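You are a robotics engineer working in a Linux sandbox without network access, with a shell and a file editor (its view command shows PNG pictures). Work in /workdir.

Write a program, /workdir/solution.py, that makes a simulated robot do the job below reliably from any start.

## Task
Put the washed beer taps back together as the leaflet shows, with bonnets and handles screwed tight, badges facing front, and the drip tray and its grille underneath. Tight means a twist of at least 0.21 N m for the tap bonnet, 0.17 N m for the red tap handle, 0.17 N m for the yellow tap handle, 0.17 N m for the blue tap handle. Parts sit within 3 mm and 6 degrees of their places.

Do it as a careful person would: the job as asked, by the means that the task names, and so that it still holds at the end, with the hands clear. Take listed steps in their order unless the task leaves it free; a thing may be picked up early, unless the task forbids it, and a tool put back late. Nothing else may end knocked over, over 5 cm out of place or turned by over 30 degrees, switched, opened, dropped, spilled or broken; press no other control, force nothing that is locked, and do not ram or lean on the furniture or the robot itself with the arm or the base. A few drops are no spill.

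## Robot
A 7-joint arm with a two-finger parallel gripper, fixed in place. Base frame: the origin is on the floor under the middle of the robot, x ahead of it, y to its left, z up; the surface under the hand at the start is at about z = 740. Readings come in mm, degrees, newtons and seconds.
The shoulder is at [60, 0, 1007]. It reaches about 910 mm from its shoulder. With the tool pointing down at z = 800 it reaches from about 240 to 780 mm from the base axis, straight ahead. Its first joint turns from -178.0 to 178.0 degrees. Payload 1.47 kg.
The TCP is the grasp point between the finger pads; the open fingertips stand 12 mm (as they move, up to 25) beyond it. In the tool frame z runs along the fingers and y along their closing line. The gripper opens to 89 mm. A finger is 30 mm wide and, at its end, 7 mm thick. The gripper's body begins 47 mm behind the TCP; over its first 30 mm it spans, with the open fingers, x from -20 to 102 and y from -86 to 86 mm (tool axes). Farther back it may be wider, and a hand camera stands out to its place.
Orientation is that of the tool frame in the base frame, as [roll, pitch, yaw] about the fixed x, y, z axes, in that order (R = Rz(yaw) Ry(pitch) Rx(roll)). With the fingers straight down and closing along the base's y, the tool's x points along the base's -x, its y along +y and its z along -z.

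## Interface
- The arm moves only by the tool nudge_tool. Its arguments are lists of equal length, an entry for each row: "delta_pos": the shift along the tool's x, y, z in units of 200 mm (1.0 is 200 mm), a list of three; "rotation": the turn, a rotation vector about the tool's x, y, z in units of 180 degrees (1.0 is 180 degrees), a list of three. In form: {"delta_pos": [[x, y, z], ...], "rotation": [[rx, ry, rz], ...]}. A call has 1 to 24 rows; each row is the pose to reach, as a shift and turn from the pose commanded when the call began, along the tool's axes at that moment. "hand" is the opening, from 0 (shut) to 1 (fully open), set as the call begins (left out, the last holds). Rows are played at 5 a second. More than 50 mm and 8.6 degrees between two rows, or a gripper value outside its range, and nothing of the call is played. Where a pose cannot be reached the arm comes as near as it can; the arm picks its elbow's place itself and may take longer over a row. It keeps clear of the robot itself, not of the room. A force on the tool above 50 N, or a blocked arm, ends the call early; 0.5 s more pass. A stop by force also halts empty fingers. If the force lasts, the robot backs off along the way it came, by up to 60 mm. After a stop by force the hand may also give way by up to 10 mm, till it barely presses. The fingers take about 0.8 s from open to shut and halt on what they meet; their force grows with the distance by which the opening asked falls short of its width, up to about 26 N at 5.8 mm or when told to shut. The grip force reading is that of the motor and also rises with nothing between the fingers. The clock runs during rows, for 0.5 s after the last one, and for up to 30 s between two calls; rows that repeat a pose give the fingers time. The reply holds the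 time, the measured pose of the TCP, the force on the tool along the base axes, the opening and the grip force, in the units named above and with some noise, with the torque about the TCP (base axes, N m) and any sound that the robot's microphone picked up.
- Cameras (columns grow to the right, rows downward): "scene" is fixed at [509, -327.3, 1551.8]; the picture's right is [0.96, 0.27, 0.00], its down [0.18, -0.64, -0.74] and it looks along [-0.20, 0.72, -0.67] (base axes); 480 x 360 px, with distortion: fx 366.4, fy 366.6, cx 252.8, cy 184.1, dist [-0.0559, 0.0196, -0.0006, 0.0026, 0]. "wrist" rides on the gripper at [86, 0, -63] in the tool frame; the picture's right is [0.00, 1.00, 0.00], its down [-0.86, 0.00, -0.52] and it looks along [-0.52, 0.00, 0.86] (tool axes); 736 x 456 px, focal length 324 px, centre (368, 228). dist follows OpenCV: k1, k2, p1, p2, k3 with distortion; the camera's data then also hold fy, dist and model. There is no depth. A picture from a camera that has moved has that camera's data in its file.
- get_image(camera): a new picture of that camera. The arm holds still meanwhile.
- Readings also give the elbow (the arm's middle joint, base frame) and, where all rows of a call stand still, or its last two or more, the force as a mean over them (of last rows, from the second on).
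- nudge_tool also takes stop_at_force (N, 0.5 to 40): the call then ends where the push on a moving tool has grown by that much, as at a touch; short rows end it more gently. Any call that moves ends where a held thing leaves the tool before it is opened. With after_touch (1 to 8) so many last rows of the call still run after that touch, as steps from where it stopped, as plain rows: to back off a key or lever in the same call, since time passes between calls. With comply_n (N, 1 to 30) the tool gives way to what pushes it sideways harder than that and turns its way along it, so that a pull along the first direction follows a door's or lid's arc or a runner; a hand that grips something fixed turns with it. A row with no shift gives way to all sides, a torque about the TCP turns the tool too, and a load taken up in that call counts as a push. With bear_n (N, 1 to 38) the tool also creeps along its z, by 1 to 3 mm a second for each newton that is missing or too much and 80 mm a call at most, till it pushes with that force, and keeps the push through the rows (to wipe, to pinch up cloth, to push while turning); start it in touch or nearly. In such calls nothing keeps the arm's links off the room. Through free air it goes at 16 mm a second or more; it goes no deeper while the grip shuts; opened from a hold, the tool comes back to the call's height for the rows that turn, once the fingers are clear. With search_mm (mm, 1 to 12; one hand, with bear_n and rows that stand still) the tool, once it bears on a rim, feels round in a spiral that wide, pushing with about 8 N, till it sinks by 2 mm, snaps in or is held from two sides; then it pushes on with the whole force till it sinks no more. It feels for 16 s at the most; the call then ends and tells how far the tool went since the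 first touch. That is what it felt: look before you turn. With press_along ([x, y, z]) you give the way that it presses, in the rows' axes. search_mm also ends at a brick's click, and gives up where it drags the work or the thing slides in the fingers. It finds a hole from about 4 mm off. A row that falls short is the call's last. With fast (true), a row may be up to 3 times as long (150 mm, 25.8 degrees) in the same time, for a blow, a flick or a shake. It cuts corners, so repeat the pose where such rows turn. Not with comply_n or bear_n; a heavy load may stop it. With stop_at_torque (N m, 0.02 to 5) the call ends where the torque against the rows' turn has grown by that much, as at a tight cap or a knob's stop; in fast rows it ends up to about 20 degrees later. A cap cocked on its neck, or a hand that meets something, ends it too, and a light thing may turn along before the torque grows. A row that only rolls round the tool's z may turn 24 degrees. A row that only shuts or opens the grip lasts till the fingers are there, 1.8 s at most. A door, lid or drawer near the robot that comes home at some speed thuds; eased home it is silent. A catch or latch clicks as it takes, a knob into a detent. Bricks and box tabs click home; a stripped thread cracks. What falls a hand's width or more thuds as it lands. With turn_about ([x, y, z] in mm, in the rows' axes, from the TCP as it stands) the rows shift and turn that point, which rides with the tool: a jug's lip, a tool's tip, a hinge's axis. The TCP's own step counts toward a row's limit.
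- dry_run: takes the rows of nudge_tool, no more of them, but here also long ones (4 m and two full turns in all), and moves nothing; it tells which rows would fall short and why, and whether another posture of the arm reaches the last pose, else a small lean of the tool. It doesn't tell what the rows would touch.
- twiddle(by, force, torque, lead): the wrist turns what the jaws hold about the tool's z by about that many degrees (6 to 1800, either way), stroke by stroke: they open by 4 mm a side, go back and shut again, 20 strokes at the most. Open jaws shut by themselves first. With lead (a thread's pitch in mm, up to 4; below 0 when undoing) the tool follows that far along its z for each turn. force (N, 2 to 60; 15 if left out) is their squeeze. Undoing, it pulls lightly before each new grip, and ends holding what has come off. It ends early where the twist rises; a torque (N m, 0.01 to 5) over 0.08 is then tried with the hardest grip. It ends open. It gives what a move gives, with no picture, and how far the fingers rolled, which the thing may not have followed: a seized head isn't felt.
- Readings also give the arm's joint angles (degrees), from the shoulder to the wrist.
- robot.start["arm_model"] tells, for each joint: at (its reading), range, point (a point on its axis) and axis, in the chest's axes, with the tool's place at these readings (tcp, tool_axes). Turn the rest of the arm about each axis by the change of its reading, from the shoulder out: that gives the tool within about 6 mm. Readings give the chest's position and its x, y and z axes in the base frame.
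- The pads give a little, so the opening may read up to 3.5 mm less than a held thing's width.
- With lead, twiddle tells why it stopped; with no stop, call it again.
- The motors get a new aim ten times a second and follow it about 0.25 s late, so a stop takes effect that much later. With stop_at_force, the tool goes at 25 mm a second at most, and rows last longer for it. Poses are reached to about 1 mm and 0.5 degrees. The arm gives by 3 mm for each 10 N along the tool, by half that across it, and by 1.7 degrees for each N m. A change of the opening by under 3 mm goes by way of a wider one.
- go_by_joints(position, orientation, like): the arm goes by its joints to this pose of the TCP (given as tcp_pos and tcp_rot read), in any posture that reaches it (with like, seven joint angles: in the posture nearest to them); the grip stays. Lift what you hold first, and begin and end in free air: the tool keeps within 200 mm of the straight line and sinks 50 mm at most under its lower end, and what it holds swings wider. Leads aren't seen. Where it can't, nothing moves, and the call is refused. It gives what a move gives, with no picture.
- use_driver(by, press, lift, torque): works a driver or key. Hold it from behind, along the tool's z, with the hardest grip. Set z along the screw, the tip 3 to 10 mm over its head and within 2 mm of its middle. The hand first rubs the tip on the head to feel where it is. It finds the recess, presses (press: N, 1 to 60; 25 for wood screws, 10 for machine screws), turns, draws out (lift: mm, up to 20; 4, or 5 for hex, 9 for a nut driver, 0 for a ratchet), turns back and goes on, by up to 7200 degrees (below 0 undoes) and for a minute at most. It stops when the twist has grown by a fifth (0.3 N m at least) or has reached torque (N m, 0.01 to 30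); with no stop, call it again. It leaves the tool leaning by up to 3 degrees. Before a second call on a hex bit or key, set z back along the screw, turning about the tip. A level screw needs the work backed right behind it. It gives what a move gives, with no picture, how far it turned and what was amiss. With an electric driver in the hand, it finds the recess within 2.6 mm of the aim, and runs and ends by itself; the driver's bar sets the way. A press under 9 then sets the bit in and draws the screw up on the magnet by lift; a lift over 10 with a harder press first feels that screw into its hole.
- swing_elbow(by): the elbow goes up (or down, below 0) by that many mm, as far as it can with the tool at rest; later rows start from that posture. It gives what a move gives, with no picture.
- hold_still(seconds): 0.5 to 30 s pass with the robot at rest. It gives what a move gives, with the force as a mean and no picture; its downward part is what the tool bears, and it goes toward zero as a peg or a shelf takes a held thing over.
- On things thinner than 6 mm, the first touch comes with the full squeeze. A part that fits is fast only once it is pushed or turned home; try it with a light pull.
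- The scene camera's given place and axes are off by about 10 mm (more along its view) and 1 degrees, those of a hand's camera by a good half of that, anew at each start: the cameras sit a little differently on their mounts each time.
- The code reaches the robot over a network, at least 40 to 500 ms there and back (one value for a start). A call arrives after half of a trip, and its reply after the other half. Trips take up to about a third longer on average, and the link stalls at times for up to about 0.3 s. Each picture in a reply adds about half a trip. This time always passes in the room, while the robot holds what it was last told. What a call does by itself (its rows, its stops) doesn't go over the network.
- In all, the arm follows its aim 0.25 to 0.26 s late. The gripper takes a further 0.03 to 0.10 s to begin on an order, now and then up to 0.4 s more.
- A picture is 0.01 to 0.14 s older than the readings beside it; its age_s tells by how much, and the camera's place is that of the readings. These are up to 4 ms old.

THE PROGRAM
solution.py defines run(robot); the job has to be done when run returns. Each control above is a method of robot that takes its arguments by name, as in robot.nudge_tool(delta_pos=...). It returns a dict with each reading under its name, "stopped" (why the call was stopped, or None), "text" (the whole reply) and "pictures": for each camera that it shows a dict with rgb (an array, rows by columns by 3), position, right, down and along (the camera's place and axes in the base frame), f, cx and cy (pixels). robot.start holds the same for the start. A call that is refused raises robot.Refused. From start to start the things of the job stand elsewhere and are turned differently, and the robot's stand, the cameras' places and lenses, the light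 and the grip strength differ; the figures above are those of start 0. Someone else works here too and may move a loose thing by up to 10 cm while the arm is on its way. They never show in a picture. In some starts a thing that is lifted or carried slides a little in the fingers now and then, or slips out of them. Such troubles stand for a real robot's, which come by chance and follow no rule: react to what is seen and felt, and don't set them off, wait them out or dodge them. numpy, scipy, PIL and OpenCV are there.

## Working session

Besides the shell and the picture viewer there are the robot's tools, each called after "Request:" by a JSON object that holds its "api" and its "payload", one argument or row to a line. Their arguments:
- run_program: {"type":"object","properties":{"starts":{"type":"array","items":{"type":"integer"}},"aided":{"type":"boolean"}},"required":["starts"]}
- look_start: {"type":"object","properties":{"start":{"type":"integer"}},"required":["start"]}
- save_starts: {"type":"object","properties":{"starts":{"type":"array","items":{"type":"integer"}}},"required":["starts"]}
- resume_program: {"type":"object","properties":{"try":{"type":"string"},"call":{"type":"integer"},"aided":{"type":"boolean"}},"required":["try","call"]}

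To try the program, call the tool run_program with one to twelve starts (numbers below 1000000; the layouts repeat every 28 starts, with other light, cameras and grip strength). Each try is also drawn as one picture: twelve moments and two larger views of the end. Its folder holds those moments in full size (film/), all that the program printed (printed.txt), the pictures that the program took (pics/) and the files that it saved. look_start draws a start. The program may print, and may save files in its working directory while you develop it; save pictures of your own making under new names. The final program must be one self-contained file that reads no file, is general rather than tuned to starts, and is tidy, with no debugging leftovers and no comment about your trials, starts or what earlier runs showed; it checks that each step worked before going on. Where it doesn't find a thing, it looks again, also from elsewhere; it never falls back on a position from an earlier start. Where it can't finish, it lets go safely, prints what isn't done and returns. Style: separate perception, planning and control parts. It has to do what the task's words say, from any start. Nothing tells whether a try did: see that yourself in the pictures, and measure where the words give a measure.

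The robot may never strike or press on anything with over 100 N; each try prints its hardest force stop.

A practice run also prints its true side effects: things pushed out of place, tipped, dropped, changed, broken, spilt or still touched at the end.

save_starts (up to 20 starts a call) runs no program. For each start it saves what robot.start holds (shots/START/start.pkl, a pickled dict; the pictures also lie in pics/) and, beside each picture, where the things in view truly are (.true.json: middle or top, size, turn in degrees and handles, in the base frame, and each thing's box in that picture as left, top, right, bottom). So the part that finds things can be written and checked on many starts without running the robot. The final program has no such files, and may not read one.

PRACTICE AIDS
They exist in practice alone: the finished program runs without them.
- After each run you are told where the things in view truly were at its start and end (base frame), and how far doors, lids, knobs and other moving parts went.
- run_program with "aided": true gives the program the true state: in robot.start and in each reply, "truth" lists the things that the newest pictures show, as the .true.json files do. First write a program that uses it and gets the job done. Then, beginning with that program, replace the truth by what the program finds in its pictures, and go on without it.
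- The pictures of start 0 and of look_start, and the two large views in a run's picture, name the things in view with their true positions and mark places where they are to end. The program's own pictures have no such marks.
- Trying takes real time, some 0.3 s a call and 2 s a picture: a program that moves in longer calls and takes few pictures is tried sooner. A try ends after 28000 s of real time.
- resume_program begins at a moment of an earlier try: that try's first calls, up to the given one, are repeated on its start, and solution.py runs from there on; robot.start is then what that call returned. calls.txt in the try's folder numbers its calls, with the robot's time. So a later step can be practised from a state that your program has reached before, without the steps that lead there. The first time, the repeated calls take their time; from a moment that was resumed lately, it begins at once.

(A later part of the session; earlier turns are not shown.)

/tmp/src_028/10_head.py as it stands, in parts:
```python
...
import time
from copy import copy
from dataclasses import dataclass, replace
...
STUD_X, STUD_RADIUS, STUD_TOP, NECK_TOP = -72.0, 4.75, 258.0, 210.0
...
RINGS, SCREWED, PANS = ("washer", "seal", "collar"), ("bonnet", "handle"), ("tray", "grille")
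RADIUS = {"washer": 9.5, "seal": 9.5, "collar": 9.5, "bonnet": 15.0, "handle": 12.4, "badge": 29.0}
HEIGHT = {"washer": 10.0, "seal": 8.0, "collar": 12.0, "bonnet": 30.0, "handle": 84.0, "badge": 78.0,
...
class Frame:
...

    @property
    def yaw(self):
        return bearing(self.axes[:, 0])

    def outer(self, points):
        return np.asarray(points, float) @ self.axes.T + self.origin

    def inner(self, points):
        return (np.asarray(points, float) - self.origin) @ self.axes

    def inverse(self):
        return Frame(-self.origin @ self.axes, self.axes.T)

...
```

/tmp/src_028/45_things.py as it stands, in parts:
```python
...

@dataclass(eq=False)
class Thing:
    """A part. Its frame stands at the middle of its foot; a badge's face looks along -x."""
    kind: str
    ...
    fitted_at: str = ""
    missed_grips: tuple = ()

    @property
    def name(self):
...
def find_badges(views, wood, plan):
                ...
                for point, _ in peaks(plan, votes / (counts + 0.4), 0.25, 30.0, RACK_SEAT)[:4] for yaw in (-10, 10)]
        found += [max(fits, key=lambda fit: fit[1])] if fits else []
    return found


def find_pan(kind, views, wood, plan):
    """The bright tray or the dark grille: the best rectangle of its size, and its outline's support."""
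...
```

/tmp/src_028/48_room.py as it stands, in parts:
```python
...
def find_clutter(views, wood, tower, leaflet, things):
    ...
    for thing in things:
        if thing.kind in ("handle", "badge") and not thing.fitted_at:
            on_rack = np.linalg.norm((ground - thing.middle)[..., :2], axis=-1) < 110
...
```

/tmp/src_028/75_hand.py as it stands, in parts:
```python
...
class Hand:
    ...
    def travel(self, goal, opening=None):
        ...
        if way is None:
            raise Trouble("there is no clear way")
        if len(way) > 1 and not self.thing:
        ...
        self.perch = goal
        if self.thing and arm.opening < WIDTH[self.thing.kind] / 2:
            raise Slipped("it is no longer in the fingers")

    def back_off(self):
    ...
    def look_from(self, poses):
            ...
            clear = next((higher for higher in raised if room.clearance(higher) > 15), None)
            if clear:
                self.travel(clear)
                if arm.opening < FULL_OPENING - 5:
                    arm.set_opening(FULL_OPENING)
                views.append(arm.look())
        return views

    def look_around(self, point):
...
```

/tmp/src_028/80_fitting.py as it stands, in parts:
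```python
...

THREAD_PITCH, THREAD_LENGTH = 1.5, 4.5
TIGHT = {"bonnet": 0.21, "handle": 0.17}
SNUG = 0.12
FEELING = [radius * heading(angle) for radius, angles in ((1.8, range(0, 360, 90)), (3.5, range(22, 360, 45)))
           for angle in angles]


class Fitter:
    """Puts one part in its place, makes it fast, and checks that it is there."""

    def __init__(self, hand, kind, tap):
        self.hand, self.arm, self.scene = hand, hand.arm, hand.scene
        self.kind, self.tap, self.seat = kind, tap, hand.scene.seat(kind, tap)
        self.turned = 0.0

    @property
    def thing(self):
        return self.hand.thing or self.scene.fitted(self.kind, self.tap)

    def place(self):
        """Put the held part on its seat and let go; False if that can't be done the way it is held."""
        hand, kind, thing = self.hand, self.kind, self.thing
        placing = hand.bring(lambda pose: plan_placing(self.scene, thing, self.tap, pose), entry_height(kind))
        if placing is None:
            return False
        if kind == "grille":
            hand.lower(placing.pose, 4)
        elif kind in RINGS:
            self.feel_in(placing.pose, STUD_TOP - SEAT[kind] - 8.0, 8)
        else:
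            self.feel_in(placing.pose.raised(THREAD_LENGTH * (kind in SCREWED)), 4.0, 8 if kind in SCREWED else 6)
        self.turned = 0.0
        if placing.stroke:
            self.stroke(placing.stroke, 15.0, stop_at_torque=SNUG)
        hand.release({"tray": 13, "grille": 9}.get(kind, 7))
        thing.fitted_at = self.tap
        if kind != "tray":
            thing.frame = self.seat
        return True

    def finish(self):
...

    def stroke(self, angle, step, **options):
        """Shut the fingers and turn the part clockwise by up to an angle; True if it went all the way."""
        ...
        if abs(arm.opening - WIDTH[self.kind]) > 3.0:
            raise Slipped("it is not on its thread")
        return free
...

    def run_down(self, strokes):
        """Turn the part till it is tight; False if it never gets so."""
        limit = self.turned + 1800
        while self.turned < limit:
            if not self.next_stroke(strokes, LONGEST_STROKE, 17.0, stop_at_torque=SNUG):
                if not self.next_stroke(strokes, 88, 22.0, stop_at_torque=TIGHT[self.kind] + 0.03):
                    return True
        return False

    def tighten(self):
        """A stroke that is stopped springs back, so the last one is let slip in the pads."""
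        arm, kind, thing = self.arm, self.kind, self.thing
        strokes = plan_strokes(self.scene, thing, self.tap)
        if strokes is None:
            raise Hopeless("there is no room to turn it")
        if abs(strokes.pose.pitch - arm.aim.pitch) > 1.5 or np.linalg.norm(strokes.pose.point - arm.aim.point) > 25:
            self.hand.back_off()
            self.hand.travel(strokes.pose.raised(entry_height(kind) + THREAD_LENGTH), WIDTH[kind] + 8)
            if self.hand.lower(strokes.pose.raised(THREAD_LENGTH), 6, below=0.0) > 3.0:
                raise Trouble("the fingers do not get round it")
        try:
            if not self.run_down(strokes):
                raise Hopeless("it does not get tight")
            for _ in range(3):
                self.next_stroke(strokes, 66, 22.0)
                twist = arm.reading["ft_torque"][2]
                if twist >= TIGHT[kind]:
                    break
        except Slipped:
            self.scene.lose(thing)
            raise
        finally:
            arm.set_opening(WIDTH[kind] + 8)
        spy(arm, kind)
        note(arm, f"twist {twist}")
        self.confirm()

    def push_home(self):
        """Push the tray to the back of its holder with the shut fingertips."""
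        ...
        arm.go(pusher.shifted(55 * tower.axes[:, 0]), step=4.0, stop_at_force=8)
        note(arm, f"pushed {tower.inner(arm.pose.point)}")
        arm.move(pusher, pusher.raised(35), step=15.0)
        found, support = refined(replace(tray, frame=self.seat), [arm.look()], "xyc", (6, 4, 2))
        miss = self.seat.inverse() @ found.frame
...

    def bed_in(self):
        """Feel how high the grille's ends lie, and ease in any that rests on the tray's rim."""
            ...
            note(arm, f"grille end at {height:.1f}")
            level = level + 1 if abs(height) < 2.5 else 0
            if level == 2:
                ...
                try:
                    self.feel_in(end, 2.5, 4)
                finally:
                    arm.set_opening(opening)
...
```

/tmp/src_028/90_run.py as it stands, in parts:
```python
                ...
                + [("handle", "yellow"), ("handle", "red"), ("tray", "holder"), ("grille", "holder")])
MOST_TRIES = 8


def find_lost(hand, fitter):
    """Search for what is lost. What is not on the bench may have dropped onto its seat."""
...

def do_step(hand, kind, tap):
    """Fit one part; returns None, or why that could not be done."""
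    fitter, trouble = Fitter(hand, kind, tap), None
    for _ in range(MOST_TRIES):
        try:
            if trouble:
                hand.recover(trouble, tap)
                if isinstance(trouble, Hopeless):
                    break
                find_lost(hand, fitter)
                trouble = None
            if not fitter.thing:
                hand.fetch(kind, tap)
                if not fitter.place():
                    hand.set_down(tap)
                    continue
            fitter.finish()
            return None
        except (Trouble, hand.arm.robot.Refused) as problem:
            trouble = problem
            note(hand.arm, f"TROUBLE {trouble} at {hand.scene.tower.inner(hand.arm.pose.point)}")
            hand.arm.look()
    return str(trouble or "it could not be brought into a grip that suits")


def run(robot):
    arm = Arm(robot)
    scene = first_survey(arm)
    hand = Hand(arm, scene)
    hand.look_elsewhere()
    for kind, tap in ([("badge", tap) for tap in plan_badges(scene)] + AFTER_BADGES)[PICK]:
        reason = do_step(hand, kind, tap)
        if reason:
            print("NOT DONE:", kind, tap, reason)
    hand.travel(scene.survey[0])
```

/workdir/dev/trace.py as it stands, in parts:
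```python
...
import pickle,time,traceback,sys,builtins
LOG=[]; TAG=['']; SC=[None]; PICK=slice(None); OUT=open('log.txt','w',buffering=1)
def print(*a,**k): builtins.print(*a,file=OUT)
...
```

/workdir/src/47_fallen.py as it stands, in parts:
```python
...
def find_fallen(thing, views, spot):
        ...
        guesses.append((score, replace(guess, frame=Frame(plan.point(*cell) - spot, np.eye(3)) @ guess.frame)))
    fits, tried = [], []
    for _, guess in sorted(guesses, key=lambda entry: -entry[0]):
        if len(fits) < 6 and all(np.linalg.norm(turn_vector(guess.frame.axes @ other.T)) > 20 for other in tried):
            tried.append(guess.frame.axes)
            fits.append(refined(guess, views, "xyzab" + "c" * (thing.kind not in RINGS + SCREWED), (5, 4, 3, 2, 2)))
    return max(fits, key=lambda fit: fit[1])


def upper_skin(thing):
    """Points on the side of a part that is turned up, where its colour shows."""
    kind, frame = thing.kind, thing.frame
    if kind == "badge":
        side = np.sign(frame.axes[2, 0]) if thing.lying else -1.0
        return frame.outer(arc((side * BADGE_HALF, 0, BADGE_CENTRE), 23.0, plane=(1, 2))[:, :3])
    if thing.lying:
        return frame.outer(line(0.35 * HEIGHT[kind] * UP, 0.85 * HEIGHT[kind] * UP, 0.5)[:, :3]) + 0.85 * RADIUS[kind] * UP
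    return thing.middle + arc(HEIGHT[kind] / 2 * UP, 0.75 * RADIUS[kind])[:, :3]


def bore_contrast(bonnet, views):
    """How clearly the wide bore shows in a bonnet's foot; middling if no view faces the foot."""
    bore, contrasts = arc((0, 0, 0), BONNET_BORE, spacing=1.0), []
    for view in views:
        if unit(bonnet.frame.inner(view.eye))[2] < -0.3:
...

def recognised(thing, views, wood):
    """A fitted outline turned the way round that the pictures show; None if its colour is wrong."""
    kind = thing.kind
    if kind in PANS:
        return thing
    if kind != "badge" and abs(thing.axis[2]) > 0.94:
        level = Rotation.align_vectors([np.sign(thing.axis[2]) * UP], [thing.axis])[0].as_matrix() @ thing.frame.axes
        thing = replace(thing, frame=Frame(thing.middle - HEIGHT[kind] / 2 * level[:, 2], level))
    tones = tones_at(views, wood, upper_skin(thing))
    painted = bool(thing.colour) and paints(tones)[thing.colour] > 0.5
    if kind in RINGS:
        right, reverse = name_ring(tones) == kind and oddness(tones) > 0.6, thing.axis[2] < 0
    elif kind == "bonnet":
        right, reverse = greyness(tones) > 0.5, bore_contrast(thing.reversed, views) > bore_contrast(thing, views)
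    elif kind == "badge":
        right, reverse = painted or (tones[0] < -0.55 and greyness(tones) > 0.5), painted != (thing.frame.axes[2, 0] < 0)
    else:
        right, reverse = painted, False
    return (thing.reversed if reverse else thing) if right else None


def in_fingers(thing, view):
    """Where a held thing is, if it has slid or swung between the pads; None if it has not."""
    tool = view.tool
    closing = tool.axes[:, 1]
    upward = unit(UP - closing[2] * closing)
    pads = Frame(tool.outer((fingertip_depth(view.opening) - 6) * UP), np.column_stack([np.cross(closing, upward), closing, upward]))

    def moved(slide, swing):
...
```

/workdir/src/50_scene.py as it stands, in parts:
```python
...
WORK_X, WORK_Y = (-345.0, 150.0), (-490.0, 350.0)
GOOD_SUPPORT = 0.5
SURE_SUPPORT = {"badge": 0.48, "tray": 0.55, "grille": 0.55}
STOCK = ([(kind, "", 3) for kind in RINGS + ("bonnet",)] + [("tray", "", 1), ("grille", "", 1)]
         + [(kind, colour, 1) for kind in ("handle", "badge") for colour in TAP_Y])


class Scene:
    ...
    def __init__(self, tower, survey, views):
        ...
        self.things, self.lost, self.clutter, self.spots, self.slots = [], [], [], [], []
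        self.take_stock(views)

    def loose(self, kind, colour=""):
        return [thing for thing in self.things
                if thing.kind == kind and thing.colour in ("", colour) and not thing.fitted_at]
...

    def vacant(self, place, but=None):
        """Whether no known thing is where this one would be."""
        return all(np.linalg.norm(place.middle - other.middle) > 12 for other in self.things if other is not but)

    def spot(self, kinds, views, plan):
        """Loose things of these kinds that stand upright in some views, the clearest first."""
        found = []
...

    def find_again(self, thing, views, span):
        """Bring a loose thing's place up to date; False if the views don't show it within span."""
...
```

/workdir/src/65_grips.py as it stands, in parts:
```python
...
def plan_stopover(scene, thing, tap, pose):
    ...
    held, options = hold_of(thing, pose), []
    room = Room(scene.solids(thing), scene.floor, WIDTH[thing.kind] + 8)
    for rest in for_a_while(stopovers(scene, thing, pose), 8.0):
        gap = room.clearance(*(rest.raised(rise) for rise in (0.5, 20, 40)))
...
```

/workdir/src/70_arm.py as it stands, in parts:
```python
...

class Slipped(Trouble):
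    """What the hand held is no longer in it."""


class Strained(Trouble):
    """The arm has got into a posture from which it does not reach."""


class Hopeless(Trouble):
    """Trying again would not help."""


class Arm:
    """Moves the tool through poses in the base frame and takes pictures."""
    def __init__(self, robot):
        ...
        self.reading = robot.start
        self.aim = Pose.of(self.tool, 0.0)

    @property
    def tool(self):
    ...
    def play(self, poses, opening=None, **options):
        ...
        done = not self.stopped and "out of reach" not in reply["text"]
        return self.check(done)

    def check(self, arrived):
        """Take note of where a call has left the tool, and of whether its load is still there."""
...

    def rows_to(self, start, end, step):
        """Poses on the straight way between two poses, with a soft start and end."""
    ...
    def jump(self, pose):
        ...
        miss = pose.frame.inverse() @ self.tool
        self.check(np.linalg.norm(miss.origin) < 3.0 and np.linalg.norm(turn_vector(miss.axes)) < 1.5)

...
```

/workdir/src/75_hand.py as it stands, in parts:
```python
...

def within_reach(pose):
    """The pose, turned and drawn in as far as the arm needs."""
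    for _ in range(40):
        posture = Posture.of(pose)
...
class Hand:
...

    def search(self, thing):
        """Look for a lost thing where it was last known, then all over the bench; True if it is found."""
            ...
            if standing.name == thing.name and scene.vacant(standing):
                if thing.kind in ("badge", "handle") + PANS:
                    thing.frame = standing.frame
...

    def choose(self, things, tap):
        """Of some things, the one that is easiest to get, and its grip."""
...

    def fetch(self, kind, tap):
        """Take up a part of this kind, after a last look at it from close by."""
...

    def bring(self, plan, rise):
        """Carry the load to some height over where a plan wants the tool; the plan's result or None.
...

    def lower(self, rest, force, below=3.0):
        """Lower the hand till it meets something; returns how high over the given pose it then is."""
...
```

```bash
cd /workdir; python3 - <<'E'
exec(open('dev/ed.py').read())
# ---------------- things
sub('45_things.py','''    missed_grips: tuple = ()
''','''    missed_grips: tuple = ()
    false_places: tuple = ()
''')
sub('45_things.py','''    @property
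    def reversed(self):''','''    @property
    def pivot(self):
        """A level frame at its middle."""
        return Frame(self.middle, np.eye(3))

    @property
    def freedom(self):
        """The ways in which it may have moved on the bench. The rack sets a standing badge's turn."""
        return "xyc" if self.lying or self.kind in PANS else "xy"

    @property
    def reversed(self):''')
sub('45_things.py','''def find_pan(kind''','''def in_line(badges):
    """The badges, squared to the line through them: their rack's slots all face the same way."""
    if len(badges) < 2:
        return badges
    places = np.array([badge.frame.origin for badge in badges])
    across = bearing(np.linalg.svd(places - places.mean(axis=0))[2][0]) + 90
    turns = [wrap(across - badge.frame.yaw, 180) for badge in badges]
    if np.median(np.abs(turns)) > 10:
        return badges
    return [replace(badge, frame=badge.frame @ Frame.flat(0, 0, 0, turn)) for badge, turn in zip(badges, turns)]


def find_pan(kind''')
sub('45_things.py','''        found += [max(fits, key=lambda fit: fit[1])] if fits else []
    return found
''','''        found += [max(fits, key=lambda fit: fit[1])] if fits else []
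    found = [badge for badge, support in found if support > GOOD_SUPPORT]
    return [refined(badge, views, "xy", (3, 2)) for badge in in_line(found)]
''')
sub('50_scene.py','GOOD_SUPPORT = 0.5\n','')
sub('45_things.py','''

@dataclass(eq=False)''','''
GOOD_SUPPORT = 0.5


@dataclass(eq=False)''')

# ---------------- fallen
between('47_fallen.py','''    fits, tried = [], []''','''def upper_skin''','''    fits, tried = [], []
    for _, guess in sorted(guesses, key=lambda entry: -entry[0]):
        if len(tried) < 6 and all(np.linalg.norm(turn_vector(guess.frame.axes @ other.T)) > 20 for other in tried):
            tried.append(guess.frame.axes)
            fits += settled(guess, views)
    return max(fits, key=lambda fit: fit[1])


def settled(thing, views):
    """A part fitted as it rests now, and fitted with any tilt, which has to be the clearly better."""
    doubt = 0.05 if thing.kind in ("badge", "handle") else 0.12
    tilted, support = refined(thing, views, "xyzabc", (5, 4, 3, 2, 2), thing.pivot)
    return [refined(thing, views, thing.freedom + "z", (5, 4, 3, 2, 2), thing.pivot), (tilted, support - doubt)]


''')
between('47_fallen.py','''def upper_skin''','''def bore_contrast''','''def upper_skin(thing):
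    """Points on the side of a part that is turned up, where its colour shows."""
    kind = thing.kind
    if thing.lying:
        return thing.frame.outer(line(0.35 * HEIGHT[kind] * UP, 0.85 * HEIGHT[kind] * UP, 0.5)[:, :3]) + 0.85 * RADIUS[kind] * UP
    return thing.middle + arc(HEIGHT[kind] / 2 * UP, 0.75 * RADIUS[kind])[:, :3]


def face_tones(badge, views, wood):
    """The tones on the side of a badge that is taken for its face; wood's if no view faces that."""
    facing = [view for view in views if unit(badge.frame.inner(view.eye) - BADGE_CENTRE * UP)[0] < -0.3]
    return tones_at(facing, wood, badge.frame.outer(arc((-BADGE_HALF, 0, BADGE_CENTRE), 23.0, plane=(1, 2))[:, :3]))


''')
between('47_fallen.py','''def recognised''','''def in_fingers''','''def recognised(thing, views, wood):
    """A fitted outline turned the way round that the pictures show; None if its colour is wrong."""
    kind = thing.kind
    if kind in PANS:
        return thing
    if kind == "badge":
        sides = [(side, face_tones(side, views, wood)) for side in (thing, thing.reversed)]
        faces = [side for side, tones in sides if paints(tones)[thing.colour] > 0.5]
        backs = [side.reversed for side, tones in sides if tones[0] < -0.55 and greyness(tones) > 0.5]
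        return next(iter(faces + backs), None)
    tones = tones_at(views, wood, upper_skin(thing))
    if kind in RINGS:
        right, reverse = name_ring(tones) == kind and oddness(tones) > 0.6, thing.axis[2] < 0
    elif kind == "bonnet":
        right, reverse = greyness(tones) > 0.5, bore_contrast(thing.reversed, views) > bore_contrast(thing, views)
    else:
        right, reverse = paints(tones)[thing.colour] > 0.5, False
    return (thing.reversed if reverse else thing) if right else None


def over_seat(thing, views, seat):
    """A part on the upright through its seat, at the height that the views bear out best, and its support."""
    top = 14.0 if thing.kind == "badge" else STUD_TOP - SEAT[thing.kind]
    fits = [refined(replace(thing, frame=seat @ Frame.flat(0, 0, rise)), views, "z") for rise in np.arange(0, top + 2, 3.0)]
    return max(fits, key=lambda fit: fit[1] - 0.002 * abs(seat.inner(fit[0].frame.origin)[2]))


''')

# ---------------- scene
sub('50_scene.py','SURE_SUPPORT = {"badge": 0.48, "tray": 0.55, "grille": 0.55}\n','')
sub('50_scene.py','''        self.take_stock(views)

''','''        self.take_stock(views)
        self.racks = [thing.frame.origin for thing in self.things if thing.kind in ("badge", "handle")]

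''')
between('50_scene.py','''    def vacant''','''    def spot(''','''    def vacant(self, place, but=None):
        """Whether no loose thing that is known is where this one would be."""
        return all(np.linalg.norm(place.middle - other.middle) > 12 for other in self.things
                   if other is not but and not other.fitted_at and other.kind not in PANS)

''')
between('50_scene.py','''    def find_again''','','''    def in_place(self, thing, view):
        """Whether a view from close by shows a loose thing at its known place, which it then refines."""
        again, _ = refined(thing, [view], thing.freedom, (5, 3, 2), thing.pivot)
        shift, turn = again.middle - thing.middle, turn_vector(again.frame.axes @ thing.frame.axes.T)
        print('      hover', shift, turn, f'{backing(view, again.frame, again.shape):.2f}')
        if np.linalg.norm(shift) > 2.5 or np.linalg.norm(turn) > 3.0 or backing(view, again.frame, again.shape) < 0.5:
            return False
        thing.frame = thing.pivot @ Frame(shift / 2, turn_by(turn / 2)) @ thing.pivot.inverse() @ thing.frame
        return True

    def find_again(self, thing, views):
        """Bring a loose thing's place up to date; False if the views don't show it about there."""
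        again, support = refined(thing, views, thing.freedom, (7, 4, 3, 2), thing.pivot)
        print('      again', again.middle - thing.middle, f'{support:.2f}')
        if support < GOOD_SUPPORT - 0.1 * thing.lying:
            return False
        thing.frame = again.frame
        return True

    def novelties(self, views, near):
        """The spots on the bench that look different from the first survey, the likeliest first."""
        plan = Plan(self.tower, (-400, 220), (-560, 420), 1.5)
        news = np.max([changes(self.first_views, views, self.wood, plan, height) for height in (6, 18)], axis=0)
        _, _, stats, middles = cv2.connectedComponentsWithStats(np.uint8(news > 0.45))
        known = Space([self.leaflet] + [solid for thing in self.things for solid in thing.solids if thing.kind not in PANS])
        rated = []
        for area, middle in zip(stats[1:, cv2.CC_STAT_AREA], middles[1:]):
            spot = plan.point(*middle)
            if area > 12 and known.distance(spot + 5 * UP, 20.0) > 2.0:
                on_rack = any(np.linalg.norm(spot - rack) < 40 for rack in self.racks)
                rated.append((np.linalg.norm(spot - near) + 250 * on_rack - 50 * np.log(min(area, 200)), spot))
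        return [spot for _, spot in sorted(rated, key=lambda entry: entry[0])]

    def open_views(self, views, spot):
        """The nearest few of the views in which neither the tower nor the leaflet hides a spot."""
        space = Space(tower_solids(self.tower) + [self.leaflet])
        views = [view for view in views if view.shows(spot[None])[0]
                 and space.distance(np.linspace(spot + 10 * UP, view.eye, 80)[3:], 10.0).min() > 0]
        return sorted(views, key=lambda view: np.linalg.norm(view.eye - spot))[:6]

    def sight_standing(self, thing, views, plan):
        """Where on a plan a lost thing is seen to stand upright, each place with a rating."""
        for found in self.spot({thing.kind}, views, plan):
            near = self.open_views(views, found.frame.origin)
            if found.name == thing.name and len(near) > 1:
                found, support = refined(found, near, found.freedom + "z" * (thing.kind != "badge"), pivot=found.pivot)
                yield recognised(found, near, self.wood), support + 0.15

    def sight_fallen(self, thing, views, spot):
        """How a lost thing may lie at a spot, or lean in a slot of the rack there, with a rating."""
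        views = self.open_views(views, spot)
        if len(views) > 1:
            fits = [find_fallen(thing, views, spot)]
            for slot in self.free_slots(thing) if thing.kind == "badge" else ():
                fits += settled(replace(thing, frame=slot), views) if np.linalg.norm(slot.origin - spot) < 50 else []
            for found, support in sorted(fits, key=lambda fit: -fit[1]):
                yield recognised(found, views, self.wood), support + 0.12 * (thing.kind in PANS + ("badge",))


''')

# ---------------- hand
between('75_hand.py','''    def search(self''','''    def choose''','''    def look_at(self, point):
        """Pictures of a point on the tower from both its sides."""
        back = azimuth(point) - 180
        return self.look_from([Pose(point + 50 * UP + 40 * heading(back), back + turn, -10.0) for turn in (100, -100)])

    def sightings(self, thing, seat):
        """Look for a lost thing further and further afield; yields where it may be, with a rating."""
        scene = self.scene
        last = thing.middle * [1, 1, 0] + scene.floor * UP
        if thing.kind not in PANS and np.linalg.norm((last - seat.origin)[:2]) < 30:
            views = self.look_at(seat.outer(HEIGHT[thing.kind] * UP))
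            found, support = over_seat(thing, views, seat)
            yield found if thing.kind not in RINGS or recognised(found, views, scene.wood) else None, support + 0.1
        close = self.look_around(last)
        yield from scene.sight_standing(thing, close, scene.around(last, 140)) if close else ()
        yield from scene.sight_fallen(thing, close, last)
        wide = self.look_from(scene.survey)
        yield from scene.sight_standing(thing, wide, Plan(scene.tower, WORK_X, WORK_Y, 1.5))
        spots = scene.novelties(wide, last)
        print('      novelties', [scene.tower.inner(spot)[:2] for spot in spots])
        for spot in spots[:8]:
            yield from scene.sight_fallen(thing, wide + close + self.look_around(spot), spot)

    def search(self, thing, seat):
        """Take the first sure sighting of a lost thing, or else the best; False if none will do."""
        best, top = None, LEAST_RATING
        for found, rating in self.sightings(thing, seat):
            print('      sighting', found and (self.scene.tower.inner(found.middle), found.axis, self.scene.vacant(found)), f'{rating:.2f}')
            if found and self.scene.vacant(found):
                rating -= 0.15 * sum(np.linalg.norm(found.middle - place) < 10 for place in thing.false_places)
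                best, top = (found, rating) if rating > top else (best, top)
                if top >= SURE_RATING:
                    break
        if best:
            thing.frame = best.frame
            self.scene.things.append(thing)
        return bool(best)

''')
sub('75_hand.py','''

def within_reach''','''SURE_RATING, LEAST_RATING = 0.64, 0.42


def within_reach''')
between('75_hand.py','''    def fetch(self''','''    def bring''','''    def look_again(self, thing):
        """Measure from three sides where a loose thing is; returns how far from its known place."""
        before = thing.middle
        if not self.scene.find_again(thing, self.look_around(before)):
            self.scene.lose(thing)
            raise Trouble("it is no longer where it was")
        return np.linalg.norm(thing.middle - before)

    def fetch(self, kind, tap):
        """Take up a part of this kind, after a last look at it from close by."""
        scene, checked = self.scene, False
        if not scene.loose(kind, tap):
            self.look_elsewhere()
        if not scene.loose(kind, tap):
            self.search(Thing(kind, Frame(scene.survey[0].point, np.eye(3)), tap * (kind in COLOURED)), scene.seat(kind, tap))
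        thing, grip = self.choose(scene.loose(kind, tap), tap)
        for _ in range(4):
            thing.missed_grips += (grip.pose,)
            self.travel(grip.pose.raised(grip.hover), grip.opening)
            hold = thing.frame.inverse() @ grip.pose.frame
            if scene.in_place(thing, self.arm.look()) or checked:
                return self.grasp(thing, replace(grip, pose=Pose.of(thing.frame @ hold, grip.pose.yaw, grip.pose.bent_up)))
            thing.missed_grips = thing.missed_grips[:-1]
            checked = self.look_again(thing) < 3.0
            thing, grip = self.choose([thing], tap)
        raise Trouble("it does not keep still")

    def grasp(self, thing, grip):
        arm, pose = self.arm, grip.pose
        arm.go(pose.raised(grip.hover - 3), pose.raised(3.0), pose, step=5.0, stop_at_force=5)
        miss = pose.frame.inner(arm.pose.point)
        note(arm, f"miss {miss}")
        if arm.pose.point[2] - pose.point[2] > 3.0:
            self.scene.lose(thing)
            raise Trouble("the fingers met something on their way down to it")
        if abs(miss[1]) > 0.9:
            arm.go(arm.aim.shifted(-np.clip(miss[1], -1.8, 1.8) * pose.axes[:, 1]), stop_at_force=5)
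        width = arm.set_opening(0.0)
        if abs(width - WIDTH[thing.kind] + 0.5) > 2.2:
            arm.set_opening(max(grip.opening, width + 4))
            thing.false_places += (thing.middle,)
            self.scene.lose(thing)
            raise Trouble(f"the fingers shut to {width:.1f} mm on it")
        self.thing, self.held, thing.missed_grips = thing, hold_of(thing, pose), thing.missed_grips[:-1]
        self.held.origin[[0, 2]] += (pose.point - arm.pose.point) @ pose.axes[:, [0, 2]]
        if not arm.go(pose.raised(1.1 * grip.hover), step=10.0, stop_at_force=12, rest=0):
            self.release(8)
            thing.missed_grips += (pose,)
            raise Trouble("it does not come free")

''')
between('75_hand.py','''    def lower(self''','','''    def lower(self, rest, force, below=8.0):
        """Lower the hand till it meets something; returns how high over the given pose it then is."""
        arm, slow = self.arm, rest.raised(5.0)
        if arm.aim.point[2] < slow.point[2] + 3 or arm.go(slow, step=5.0, stop_at_force=force, rest=0):
            arm.go(rest.raised(-below), step=2.5, stop_at_force=force)
        return arm.pose.point[2] - rest.point[2]

    def feel_in(self, seated, seat, slack, force, nudges):
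        """Lower the load to its seat; returns how high over that it then is.

        Where it catches more than slack too high, it is lowered again at the place to which the
        hand has given way, at the same place, and with each nudge round the deepest place so far.
        """
        arm, deepest, lowest, pending = self.arm, seated, np.inf, [seated]
        for _ in range(2 * len(nudges)):
            trial = pending.pop(0)
            if np.isfinite(lowest):
                arm.move(arm.aim.raised(4.0), trial.at_height(arm.aim.point[2] + 4.0), step=4.0)
            height = self.lower(trial, force)
            note(arm, f"{'rests' if height < slack else 'catches'} at {height:.1f} off {(arm.pose.point - seated.point) @ seat.axes[:, :2]} turn {trial.yaw - seated.yaw:.0f}")
            if height < slack or not pending and np.isfinite(lowest):
                break
            if height < lowest - 0.8:
                deepest, lowest = trial, height
                nudged = [trial.shifted(seat.axes @ (x, y, 0)).turned_about(seat.origin, turn) for x, y, turn in nudges]
                pending = [trial.shifted((arm.pose.point - trial.point) * [1, 1, 0]), trial] + nudged + [deepest]
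        return height

    def release(self, play):
        thing, self.thing = self.thing, None
        thing.frame = self.arm.tool @ self.held
        self.arm.set_opening(WIDTH[thing.kind] + play)

    def set_down(self, tap):
        """Set the load down where it is easy to take up again, and see how it has come to rest."""
        thing = self.thing
        stopover = self.bring(lambda pose: plan_stopover(self.scene, thing, tap, pose), 35.0)
        if stopover is None:
            return self.lay_aside()
        rest = stopover.pose.frame @ self.held
        if thing.kind == "badge" and rest.axes[2, 2] > 0.9:
            self.feel_in(stopover.pose, rest, 4.0, 5, BADGE_NUDGES)
        else:
            self.lower(stopover.pose, 5, below=25.0)
        self.release(8)
        thing.frame, thing.missed_grips, thing.false_places = rest, (), ()
        self.back_off()
        self.look_again(thing)

    def lay_aside(self):
        """Lower the load onto a free part of the bench, however it hangs, and let go of it there."""
        thing = self.thing
        spot = next(iter(self.scene.free_spots(thing)), self.scene.survey[1].point * [1, 1, 0] + self.scene.floor * UP)
        low = Pose(spot + 20 * UP, azimuth(spot) - 180, -20.0)
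        self.travel(low.raised(150))
        self.lower(low, 5, below=0.0)
        self.release(12)
        self.scene.lose(thing)
        self.arm.move(low.raised(150))

    def straighten(self):
        """Rise out of a strained posture and take an easy one."""
        arm, high = self.arm, self.scene.floor + 430
        arm.go(arm.aim.at_height(high), stop_at_force=15)
        side = azimuth(arm.aim.point)
        self.perch = Pose(SHOULDER * [1, 1, 0] + 380 * heading(side) + high * UP, side - 180)
        arm.jump(self.perch)

    def recover(self, trouble, tap):
        """After some trouble, get the hand empty and into free air."""
        arm, thing = self.arm, self.thing
        if thing and (isinstance(trouble, Slipped) or arm.opening < WIDTH[thing.kind] / 2):
            thing.frame, thing.false_places, self.thing = arm.tool @ self.held, (), None
            self.scene.lose(thing)
            arm.set_opening(WIDTH[thing.kind] + 6)
        self.back_off()
        if isinstance(trouble, Strained):
            self.straighten()
        if self.thing:
            self.set_down(tap)


''')
sub('75_hand.py','''SURE_RATING, LEAST_RATING = 0.64, 0.42
''','''SURE_RATING, LEAST_RATING = 0.64, 0.42

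# Shifts along a seat's x and y, and turns about its z, with which a part that catches is tried again.
ROUND_NUDGES = [(*(radius * heading(angle))[:2], 0.0)
                for radius, angles in ((1.8, range(0, 360, 90)), (3.5, range(22, 360, 45))) for angle in angles]
BADGE_NUDGES = [sign * np.array(nudge) for nudge in ((0, 2.5, 0), (0, 0, 3), (1.5, 0, 0), (0, 4.5, 0), (0, 0, 6), (3, 0, 0))
                for sign in (1, -1)]
''')
sub('10_head.py','''RADIUS = {''','''COLOURED = ("handle", "badge")
RADIUS = {''')
sub('50_scene.py','''for kind in ("handle", "badge") for colour''','''for kind in COLOURED for colour''')
sub('50_scene.py','''if thing.kind in ("badge", "handle")]''','''if thing.kind in COLOURED]''')
sub('48_room.py','''thing.kind in ("handle", "badge")''','''thing.kind in COLOURED''')
sub('47_fallen.py','''thing.kind in ("badge", "handle")''','''thing.kind in COLOURED''')
sub('65_grips.py','''    room = Room(scene.solids(thing), scene.floor, WIDTH[thing.kind] + 8)
''','''    load = [solid.within(held) for solid in thing.body if thing.kind in PANS]
    room = Room(scene.solids(thing), scene.floor, WIDTH[thing.kind] + 8, load)
''')
E
```

```text
(no output)
```

```bash
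cd /workdir; python3 - <<'E'
exec(open('dev/ed.py').read())
between('75_hand.py','''        arm, deepest, lowest, pending''','''    def release''','''        arm, height = self.arm, self.lower(seated, force)
        trial, lowest, pending = seated, np.inf, []
        for _ in range(2 * len(nudges)):
            note(arm, f"{'rests' if height < slack else 'catches'} at {height:.1f} off {(arm.pose.point - seated.point) @ seat.axes[:, :2]} turn {trial.yaw - seated.yaw:.0f}")
            if height < lowest - 0.8:
                nudged = [trial.shifted(seat.axes @ (x, y, 0)).turned_about(seat.origin, turn) for x, y, turn in nudges]
                lowest, pending = height, [trial.shifted((arm.pose.point - trial.point) * [1, 1, 0]), trial, *nudged, trial]
            if height < slack or not pending:
                break
            trial = pending.pop(0)
            arm.move(arm.aim.raised(5.0), trial.at_height(arm.aim.point[2] + 5.0), step=4.0)
            height = self.lower(trial, force)
        return height

''')
sub('50_scene.py','''            if found.name == thing.name and len(near) > 1:
''','''            if found.name == thing.name and len(near) > 1:
                slots = [slot for slot in self.slots if np.linalg.norm(slot.origin - found.frame.origin) < 5]
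                found.frame = next(iter(slots), found.frame)
''')
between('80_fitting.py','THREAD_PITCH, THREAD','''    def stroke(self''','''THREAD_PITCH, THREAD_LENGTH = 1.5, 4.5
TIGHT = {"bonnet": 0.21, "handle": 0.17}
SNUG = 0.12
SLACK = {"badge": 7.5, "bonnet": 4.0, "handle": 4.0, "tray": 4.0, "grille": 4.5}
FUNNEL_HEIGHT = 12.3


class Fitter:
    """Puts one part in its place, makes it fast, and checks that it is there."""

    def __init__(self, hand, kind, tap):
        self.hand, self.arm, self.scene = hand, hand.arm, hand.scene
        self.kind, self.tap, self.seat = kind, tap, hand.scene.seat(kind, tap)
        self.turned, self.felt_home = 0.0, False

    @property
    def thing(self):
        return self.hand.thing or self.scene.fitted(self.kind, self.tap)

    def place(self):
        """Put the held part on its seat and let go; False if that can't be done the way it is held."""
        hand, kind, thing = self.hand, self.kind, self.thing
        placing = hand.bring(lambda pose: plan_placing(self.scene, thing, self.tap, pose), entry_height(kind))
        if placing is None:
            return False
        height = self.insert(placing.pose)
        self.turned, self.felt_home = 0.0, kind not in SCREWED and abs(height) < 2.5
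        if placing.stroke:
            self.stroke(placing.stroke, 15.0, stop_at_torque=SNUG)
        hand.release({"tray": 13, "grille": 9}.get(kind, 7))
        thing.frame, thing.fitted_at = self.seat @ Frame.flat(-TRAY_STAGE * (kind == "tray"), 0, 0), self.tap
        return True

    def insert(self, seated):
        """Lower the part till it can be let go; returns how far it is over its seat or its thread."""
        hand, kind = self.hand, self.kind
        if kind == "grille":
            return hand.lower(seated, 4)
        slack = SLACK.get(kind, STUD_TOP - SEAT[kind] - 8.0)
        if kind == "badge":
            height, slack = hand.feel_in(seated, self.seat, slack, 5, BADGE_NUDGES), FUNNEL_HEIGHT
        else:
            height = hand.feel_in(seated.raised(THREAD_LENGTH * (kind in SCREWED)), self.seat, slack, 8, ROUND_NUDGES)
        if height >= slack:
            raise Trouble("it does not go in")
        if height < -3.5 and kind in SCREWED:
            raise Trouble("it does not meet its thread")
        return height

    def adopt(self, thing):
        """Count a part as put in if it was found to have dropped onto its seat or its thread."""
        *aside, height = self.seat.inner(thing.frame.origin)
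        if thing.kind == self.kind and np.hypot(*aside) < 2.0 and abs(height) < 2.5 + THREAD_LENGTH * (self.kind in SCREWED):
            thing.frame, thing.fitted_at = self.seat, self.tap
            self.felt_home = self.kind not in SCREWED

    def finish(self):
        """Bring the part from where it was put to where it has to be, and check that."""
        {"bonnet": self.tighten, "handle": self.tighten, "tray": self.push_home, "grille": self.bed_in}.get(
            self.kind, self.confirm)()

    def shows_seated(self, views):
        found, support = refined(self.thing, views, "z")
        note(self.arm, f"inspect {found.name} {self.seat.inner(found.frame.origin)} support {support:.2f}")
        return support > 0.4 and abs(self.seat.inner(found.frame.origin)[2]) < 2.5

    def confirm(self):
        """Rise clear of the part. Unless it was felt to arrive on its seat, it has to be seen there."""
        arm, kind = self.arm, self.kind
        clear = self.seat.origin[2] + HEIGHT[kind] + (60 if kind == "badge" else entry_height(kind))
        arm.move(arm.aim.raised(np.clip(clear - arm.aim.point[2], 0, 55 if kind == "badge" else entry_height(kind))), step=20.0)
        if not (self.felt_home or self.shows_seated([arm.look()])
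                or self.shows_seated(self.hand.look_at(self.seat.outer(HEIGHT[kind] * UP)))):
            self.scene.lose(self.thing)
            raise Trouble("it is not to be seen in its place")

''')
between('80_fitting.py','''    def run_down''','''    def push_home''','''    def run_down(self, strokes):
        """Turn the part till its twist is over what counts as tight; False if it never gets so."""
        for _ in range(int(1800 / strokes.stroke) + 2):
            if not self.next_stroke(strokes, LONGEST_STROKE, 17.0, stop_at_torque=SNUG):
                self.next_stroke(strokes, 88, 22.0, stop_at_torque=TIGHT[self.kind] + 0.03)
                if "torque" in self.arm.stopped:
                    return True
        return False

    def tighten(self):
        """A stroke that is stopped springs back, so the last ones are let slip in the pads."""
        arm, kind, thing = self.arm, self.kind, self.thing
        strokes = plan_strokes(self.scene, thing, self.tap)
        if strokes is None:
            raise Hopeless("there is no room to turn it")
        if abs(strokes.pose.pitch - arm.aim.pitch) > 1.5 or np.linalg.norm(strokes.pose.point - arm.aim.point) > 25:
            self.hand.back_off()
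            self.hand.travel(strokes.pose.raised(entry_height(kind) + THREAD_LENGTH), WIDTH[kind] + 8)
            if self.hand.lower(strokes.pose.raised(THREAD_LENGTH), 6, below=0.0) > 3.0:
                raise Trouble("the fingers do not get round it")
        try:
            if not self.run_down(strokes):
                raise Hopeless("it does not get tight")
            self.felt_home = self.turned > 0.85 * 360 * THREAD_LENGTH / THREAD_PITCH
            for _ in range(3):
                spy(arm, kind)
                self.next_stroke(strokes, 66, 22.0)
                if arm.reading["ft_torque"][2] >= TIGHT[kind]:
                    break
        except Slipped:
            self.scene.lose(thing)
            raise
        finally:
            arm.set_opening(WIDTH[kind] + 8)
        spy(arm, kind)
        self.confirm()

''')
between('80_fitting.py','''        found, support = refined(replace(tray''','''    def bed_in''','''        if abs(front - (TRAY_X - TRAY_HALF[0] - PUSHER_REACH)) > 2.5:
            tray.frame = self.seat @ Frame.flat(front + PUSHER_REACH + TRAY_HALF[0] - TRAY_X, 0, 0)
            raise Trouble("it does not slide home in its holder")
        found, support = refined(replace(tray, frame=self.seat), [arm.look()], "xyc", (5, 3, 2))
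        miss = self.seat.inverse() @ found.frame
        note(arm, f"tray {miss.origin} {miss.yaw:.1f} {support:.2f}")
        tray.frame = self.seat @ Frame.flat(*miss.origin / 2) if support > GOOD_SUPPORT and np.linalg.norm(miss.origin) < 2.8 else self.seat

''')
sub('80_fitting.py','''        note(arm, f"pushed {tower.inner(arm.pose.point)}")
''','''        front = tower.inner(arm.pose.point)[0]
        note(arm, f"pushed {tower.inner(arm.pose.point)}")
''')
sub('80_fitting.py','FUNNEL_HEIGHT = 12.3','FUNNEL_HEIGHT, PUSHER_REACH = 12.3, 16.2')
sub('80_fitting.py','''level = level + 1 if abs(height) < 2.5 else 0''','''level = level + 1 if -2.5 < height < SLACK["grille"] else 0''')
sub('80_fitting.py','''                    self.feel_in(end, 2.5, 4)
''','''                    hand.feel_in(end, self.seat, SLACK["grille"] - 0.5, 4, ROUND_NUDGES)
''')
between('90_run.py','def find_lost','','''def do_step(hand, kind, tap):
    """Fit one part; returns None, or why that could not be done."""
    scene, fitter, trouble, reason = hand.scene, Fitter(hand, kind, tap), None, "no grip suits it"
    for _ in range(MOST_TRIES):
        try:
            if trouble:
                hand.recover(trouble, tap)
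                trouble = None
            while scene.lost:
                thing = scene.lost[-1]
                if hand.search(thing, fitter.seat):
                    note(hand.arm, f"found {scene.tower.inner(thing.middle)} axis {thing.axis}")
                    fitter.adopt(thing)
                scene.lost.remove(thing)
            if not fitter.thing:
                hand.fetch(kind, tap)
                if not fitter.place():
                    hand.set_down(tap)
                    continue
            fitter.finish()
            return None
        except (Trouble, hand.arm.robot.Refused) as problem:
            trouble, reason = problem, str(problem)
            note(hand.arm, f"TROUBLE {trouble} at {hand.scene.tower.inner(hand.arm.pose.point)}")
            spy(hand.arm, kind)
            if isinstance(trouble, Hopeless):
                break
    hand.let_go(trouble, tap)
    return reason


def run(robot):
    arm = Arm(robot)
    try:
        hand = Hand(arm, first_survey(arm))
    except (Trouble, robot.Refused) as problem:
        print(f"Nothing is done: {problem}.")
        return
    undone = {}
    for kind, tap in steps(hand.scene):
        waits = kind != "badge" and any(other != "badge" and place == tap for other, place in undone)
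        reason = "a part under it is not in place" if waits else do_step(hand, kind, tap)
        if reason:
            undone[kind, tap] = reason
    hand.park()
    for (kind, tap), reason in undone.items():
        print(f"Not done: the {kind} ({tap}), because {reason}.")
    if not undone:
        print("All parts are in place, and the bonnets and handles are tight.")
''')
sub('90_run.py','''def do_step''','''def steps(scene):
    return [("badge", tap) for tap in plan_badges(scene)] + AFTER_BADGES


def do_step''')
sub('90_run.py','MOST_TRIES = 8','MOST_TRIES = 10')
sub('75_hand.py','''        if self.thing:
            self.set_down(tap)

''','''        if self.thing:
            self.set_down(tap)

    def let_go(self, trouble, tap):
        """When a step is given up, leave nothing in the hand."""
        for _ in range(3):
            try:
                return self.recover(trouble, tap)
            except (Trouble, self.arm.robot.Refused) as problem:
                trouble = problem

    def park(self):
        """End high up and clear of everything."""
        try:
            self.travel(self.scene.survey[0])
        except (Trouble, self.arm.robot.Refused):
            self.arm.go(self.arm.aim.raised(80), stop_at_force=5)

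''')
# the first survey takes stock again if something is missing
sub('90_run.py','''        hand = Hand(arm, first_survey(arm))
''','''        hand = Hand(arm, first_survey(arm))
        hand.look_elsewhere()
''')
E
cat > build.sh <<'E'
#!/bin/bash
# ./build.sh            -> the real program (dev lines stripped);  ./build.sh dev/x.py -> with a dev tail
cd /workdir
if [ $# -eq 0 ]; then cat src/*.py | grep -v -E "^\s*(note\(|spy\(|print\('      )" > solution.py; else cat src/*.py $@ > solution.py; fi
python3 -m py_compile solution.py && wc -l solution.py
E
sed -i "s/^LOG=\[\]; TAG=\[''\]; SC=\[None\]; PICK=slice(None);/LOG=[]; TAG=['']; SC=[None]; PICK=slice(None); _steps=steps; steps=lambda s:_steps(s)[PICK];/" dev/trace.py; ./build.sh; python3 -m pyflakes solution.py 2>&1 | head; grep -n "note(\|spy(" solution.py; cat dev/p22.py | head -40
```

```text
2478 solution.py
python3.13: No module named pyflakes
234:    def note(self, stated, tool):
254:        mount.note(self.stated, tool)
import sys; sys.path.insert(0,'dev')
from lib import *
from p20 import groups
def sees(solids,view,point):
    way=np.linspace(point,view.eye,80)[3:]
    return view.shows(point[None])[0] and Space(solids).distance(way,10.).min()>0
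R=[]
for s in sys.argv[1:]:
    V,T,w=trace(f'027_start{s}'); G=groups(V); ref=G[0][1][-10:]; prev=None
    for i,(tag,g) in enumerate(G):
        if not tag.startswith('close'): continue
        name=tag[6:]; kind=name.split()[-1]; close=g; g=G[i-1][1]
        c=np.mean([v.tool.origin for v in close],axis=0)
        ts=[t for v in close+g for t in v.e['truth'] if kind in t['name']]
        t=min(ts,key=lambda t:np.linalg.norm((t['centre']-c)[:2]))
        spot=np.array([*t['centre'][:2],T.origin[2]])+[6,-5,0]
        vs=[v for v in g+close if sees(tower_solids(T),v,spot+10*UP)]
        vs=sorted(vs,key=lambda v:np.linalg.norm(v.eye-spot))[:6]
        if not vs: continue
        th,sup=find_fallen(Thing(kind,T,name[:-len(kind)].strip()),vs,spot)
        R.append((s,[V.index(v) for v in vs],th.kind,th.colour,th.frame.origin,th.frame.axes,sup,t))
pickle.dump(R,open(f'dev/cache/fallen{sys.argv[1]}.pkl','wb'))
```

```bash
cd /workdir; python3 - <<'E'
exec(open('dev/ed.py').read())
between('70_arm.py','class Slipped','class Strained','''class Slipped(Trouble):
    """What the hand held is no longer in it; tool is where the tool last was with it."""

    def __init__(self, tool):
        super().__init__("it slipped out of the fingers")
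        self.tool = tool


class NoWay(Trouble):
    """No clear way leads to a pose."""


''')
sub('70_arm.py','''        self.aim = Pose.of(self.tool, 0.0)
''','''        self.aim = Pose.of(self.tool, 0.0)
        self.load_width = 0.0
''')
sub('70_arm.py','''return self.check(done)''','''return self.check(done, start)''')
between('70_arm.py','    def check(self','    def rows_to','''    def check(self, arrived, start):
        """Take note of where a call has left the tool, and of whether its load is still there."""
        if not arrived:
            self.aim = self.pose
        just_now = "left the tool" in self.stopped
        if just_now or self.load_width and self.opening < self.load_width / 2:
            self.load_width = 0.0
            raise Slipped(self.tool if just_now else start)
        return arrived

''')
sub('70_arm.py','''np.linalg.norm(turn_vector(miss.axes)) < 1.5)''','''np.linalg.norm(turn_vector(miss.axes)) < 1.5, self.tool)''')
sub('75_hand.py','''        if self.thing and arm.opening < WIDTH[self.thing.kind] / 2:
            raise Slipped("it is no longer in the fingers")
''','')
sub('75_hand.py','raise Trouble("there is no clear way")','raise NoWay("there is no clear way")')
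sub('75_hand.py','''            if clear:
                self.travel(clear)
                if arm.opening < FULL_OPENING - 5:
                    arm.set_opening(FULL_OPENING)
                views.append(arm.look())
''','''            if clear:
                with suppress(NoWay):
                    self.travel(clear)
                    if arm.opening < FULL_OPENING - 5:
                        arm.set_opening(FULL_OPENING)
                    views.append(arm.look())
''')
sub('10_head.py','from copy import copy','from contextlib import suppress\nfrom copy import copy')
sub('75_hand.py','''        self.held.origin[[0, 2]] += (pose.point - arm.pose.point) @ pose.axes[:, [0, 2]]
''','''        self.held.origin[[0, 2]] += (pose.point - arm.pose.point) @ pose.axes[:, [0, 2]]
        arm.load_width = WIDTH[thing.kind]
''')
sub('75_hand.py','''        thing.frame = self.arm.tool @ self.held
        self.arm.set_opening''','''        thing.frame, self.arm.load_width = self.arm.tool @ self.held, 0.0
        self.arm.set_opening''')
sub('75_hand.py','''        if thing and (isinstance(trouble, Slipped) or arm.opening < WIDTH[thing.kind] / 2):
            thing.frame, thing.false_places, self.thing = arm.tool @ self.held, (), None
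''','''        if thing and isinstance(trouble, Slipped):
            thing.frame, thing.false_places, self.thing, arm.load_width = trouble.tool @ self.held, (), None, 0.0
''')
sub('75_hand.py','''                trouble = problem

''','''                trouble = problem
        if self.thing:
            with suppress(Trouble):
                self.lower(self.arm.aim.at_height(self.scene.floor + 30), 5)
            self.scene.lose(self.thing)
            self.release(12)

''')
sub('80_fitting.py','raise Slipped("it is not on its thread")','raise Slipped(arm.tool)')
between('80_fitting.py','''        clear = self.seat.origin[2]''','''        if not (self.felt_home''','''        if np.linalg.norm(arm.aim.point - self.thing.middle) < 50:
            arm.move(arm.aim.raised(55 if kind == "badge" else entry_height(kind)), step=20.0)
''')
sub('90_run.py','''        waits = kind != "badge" and any(other != "badge" and place == tap for other, place in undone)
''','''        waits = any(place == tap and other != "badge" and not hand.scene.fitted(other, tap) for other, place in undone)
''')
E
./build.sh; grep -E "pitch|twist|TROUB" runs/025_start138/log.txt | tail -24 | sed -E 's/ +/ /g; s/ F \[[^]]*\]//' | cut -c1-120
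cat > dev/p37.py <<'E'
import sys; sys.path.insert(0,'dev')
from lib import *
import lib,builtins
from p20 import groups
lib.print=lambda *a,**k:None
for s in sys.argv[1:]:
    V,T,w=trace(f'027_start{s}'); G=groups(V); ref=G[0][1][-10:]
    sc=Scene(T,None,ref); 
    for i,(tag,g) in enumerate(G):
        if not tag.startswith('close'): continue
        name=tag[6:]; kind=name.split()[-1]; close=g; g=G[i-1][1]
        c=np.mean([v.tool.origin for v in close],axis=0)
        ts=[t for v in close+g for t in v.e['truth'] if kind in t['name']]
        t=min(ts,key=lambda t:np.linalg.norm((t['centre']-c)[:2]))
        spot=np.array([*t['centre'][:2],T.origin[2]])+[6,-5,0]
        th=Thing(kind,T,name[:-len(kind)].strip()); t0=time.time()
        def f(L): return [(None,round(r,2)) if x is None else (round(float(np.linalg.norm(x.middle-t['centre'])),1),int(np.degrees(np.arccos(np.clip(x.axis[2],-1,1)))),round(r,2)) for x,r in L]
        st=[(x,r) for x,r in sc.sight_standing(th,close,sc.around(spot,60))]
        fa=list(sc.sight_fallen(th,g+close,spot))
        fa2=list(sc.sight_fallen(th,g+close,spot+[50,-70,0]))
        builtins.print(s,name,T.inner(t['centre']).round(),t['tilt'],'stand',f(st),'fallen',f(fa),'off',f(fa2),f'{time.time()-t0:.0f}s',flush=True)
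E
(python3 dev/p37.py 112 115 118 121 > /tmp/a.txt 2>&1 &  python3 dev/p37.py 124 127 133 136 > /tmp/b.txt 2>&1; wait) ; cat /tmp/a.txt /tmp/b.txt | sed 's/np.float64//g' | cut -c1-190
```

```text
2495 solution.py
 [12] 101s holds [-33.7 313.2 45. ] axis [0. 0. 1.] yaw -180 pitch -40 q [ 46 54 -6 66 -39 37 71] Tz 0.0 w 58.1 21.0 
 [22] 168s holds [-129. -248.4 15. ] axis [0. 0. 1.] yaw -130 pitch 0 q [ -6 25 -3 110 2 45 -60] Tz 0.0 w 29.6 20.7 
 [22] 181s 0 + 180 pitch -0 Tz 0.01 w 29.6 20.6 
 [22] 191s 180 + 180 pitch -0 Tz 0.01 w 29.3 21.0 
 [22] 198s 360 + 180 pitch -0 Tz 0.03 w 29.5 20.9 
 [22] 205s 540 + 180 pitch -0 Tz -0.02 w 29.6 21.4 
 [22] 213s 720 + 180 pitch -0 Tz -0.02 w 29.5 20.4 
 [22] 220s 900 + 161 pitch -0 Tz -0.24 w 28.9 20.6 in row 13: the torque grew by th
 [23] 226s 1061 + 23 pitch 0 Tz 0.05 w 29.4 21.1 in row 5: the torque grew by the
 [24] 230s 1084 + 66 pitch -0 Tz 0.14 w 29.9 21.0 
 [26] 249s holds [ -47. -399.2 6. ] axis [0. 0. 1.] yaw -140 pitch 0 q [-20 49 -2 73 2 58 -62] Tz -0.01 w 18.7 21.3 
 [28] 276s holds [-191.4 161. 56. ] axis [0. 0. 1.] yaw -90 pitch 0 q [ 18 26 20 98 -10 58 -49] Tz 0.0 w 24.9 20.7 
 [28] 288s 0 + 180 pitch -0 Tz 0.0 w 24.9 20.6 
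 [28] 297s 180 + 180 pitch -0 Tz -0.02 w 24.7 21.6 
 [28] 304s 360 + 180 pitch -0 Tz -0.02 w 24.7 20.9 
 [28] 311s 540 + 180 pitch -0 Tz 0.01 w 25.0 21.0 
 [28] 318s 720 + 180 pitch -0 Tz 0.03 w 24.7 21.0 
 [28] 325s 900 + 180 pitch -0 Tz 0.04 w 25.0 21.7 
 [28] 330s 1080 + 16 pitch 0 Tz -0.09 w 24.6 20.5 in row 4: the torque grew by the
 [29] 334s 1096 + 22 pitch 0 Tz -0.12 w 24.3 20.8 in row 4: the torque grew by the
 [30] 339s 1118 + 66 pitch -0 Tz 0.18 w 25.0 21.0 
 [32] 357s holds [-240.4 16.7 12. ] axis [0. 0. 1.] yaw -93 pitch 0 q [ 11 6 14 138 -3 36 -60] Tz 0.01 w 2.8 18.4 
 [34] 408s holds [ 33.3 -313.7 11. ] axis [0. 0. 1.] yaw -183 pitch -60 q [ 2 49 -12 113 -10 -42 13] Tz -0.01 w 5.2 20.2
Still running in the background as job /tmp/bash_jobs.1000/14c516180a48 (pid 6633).
```

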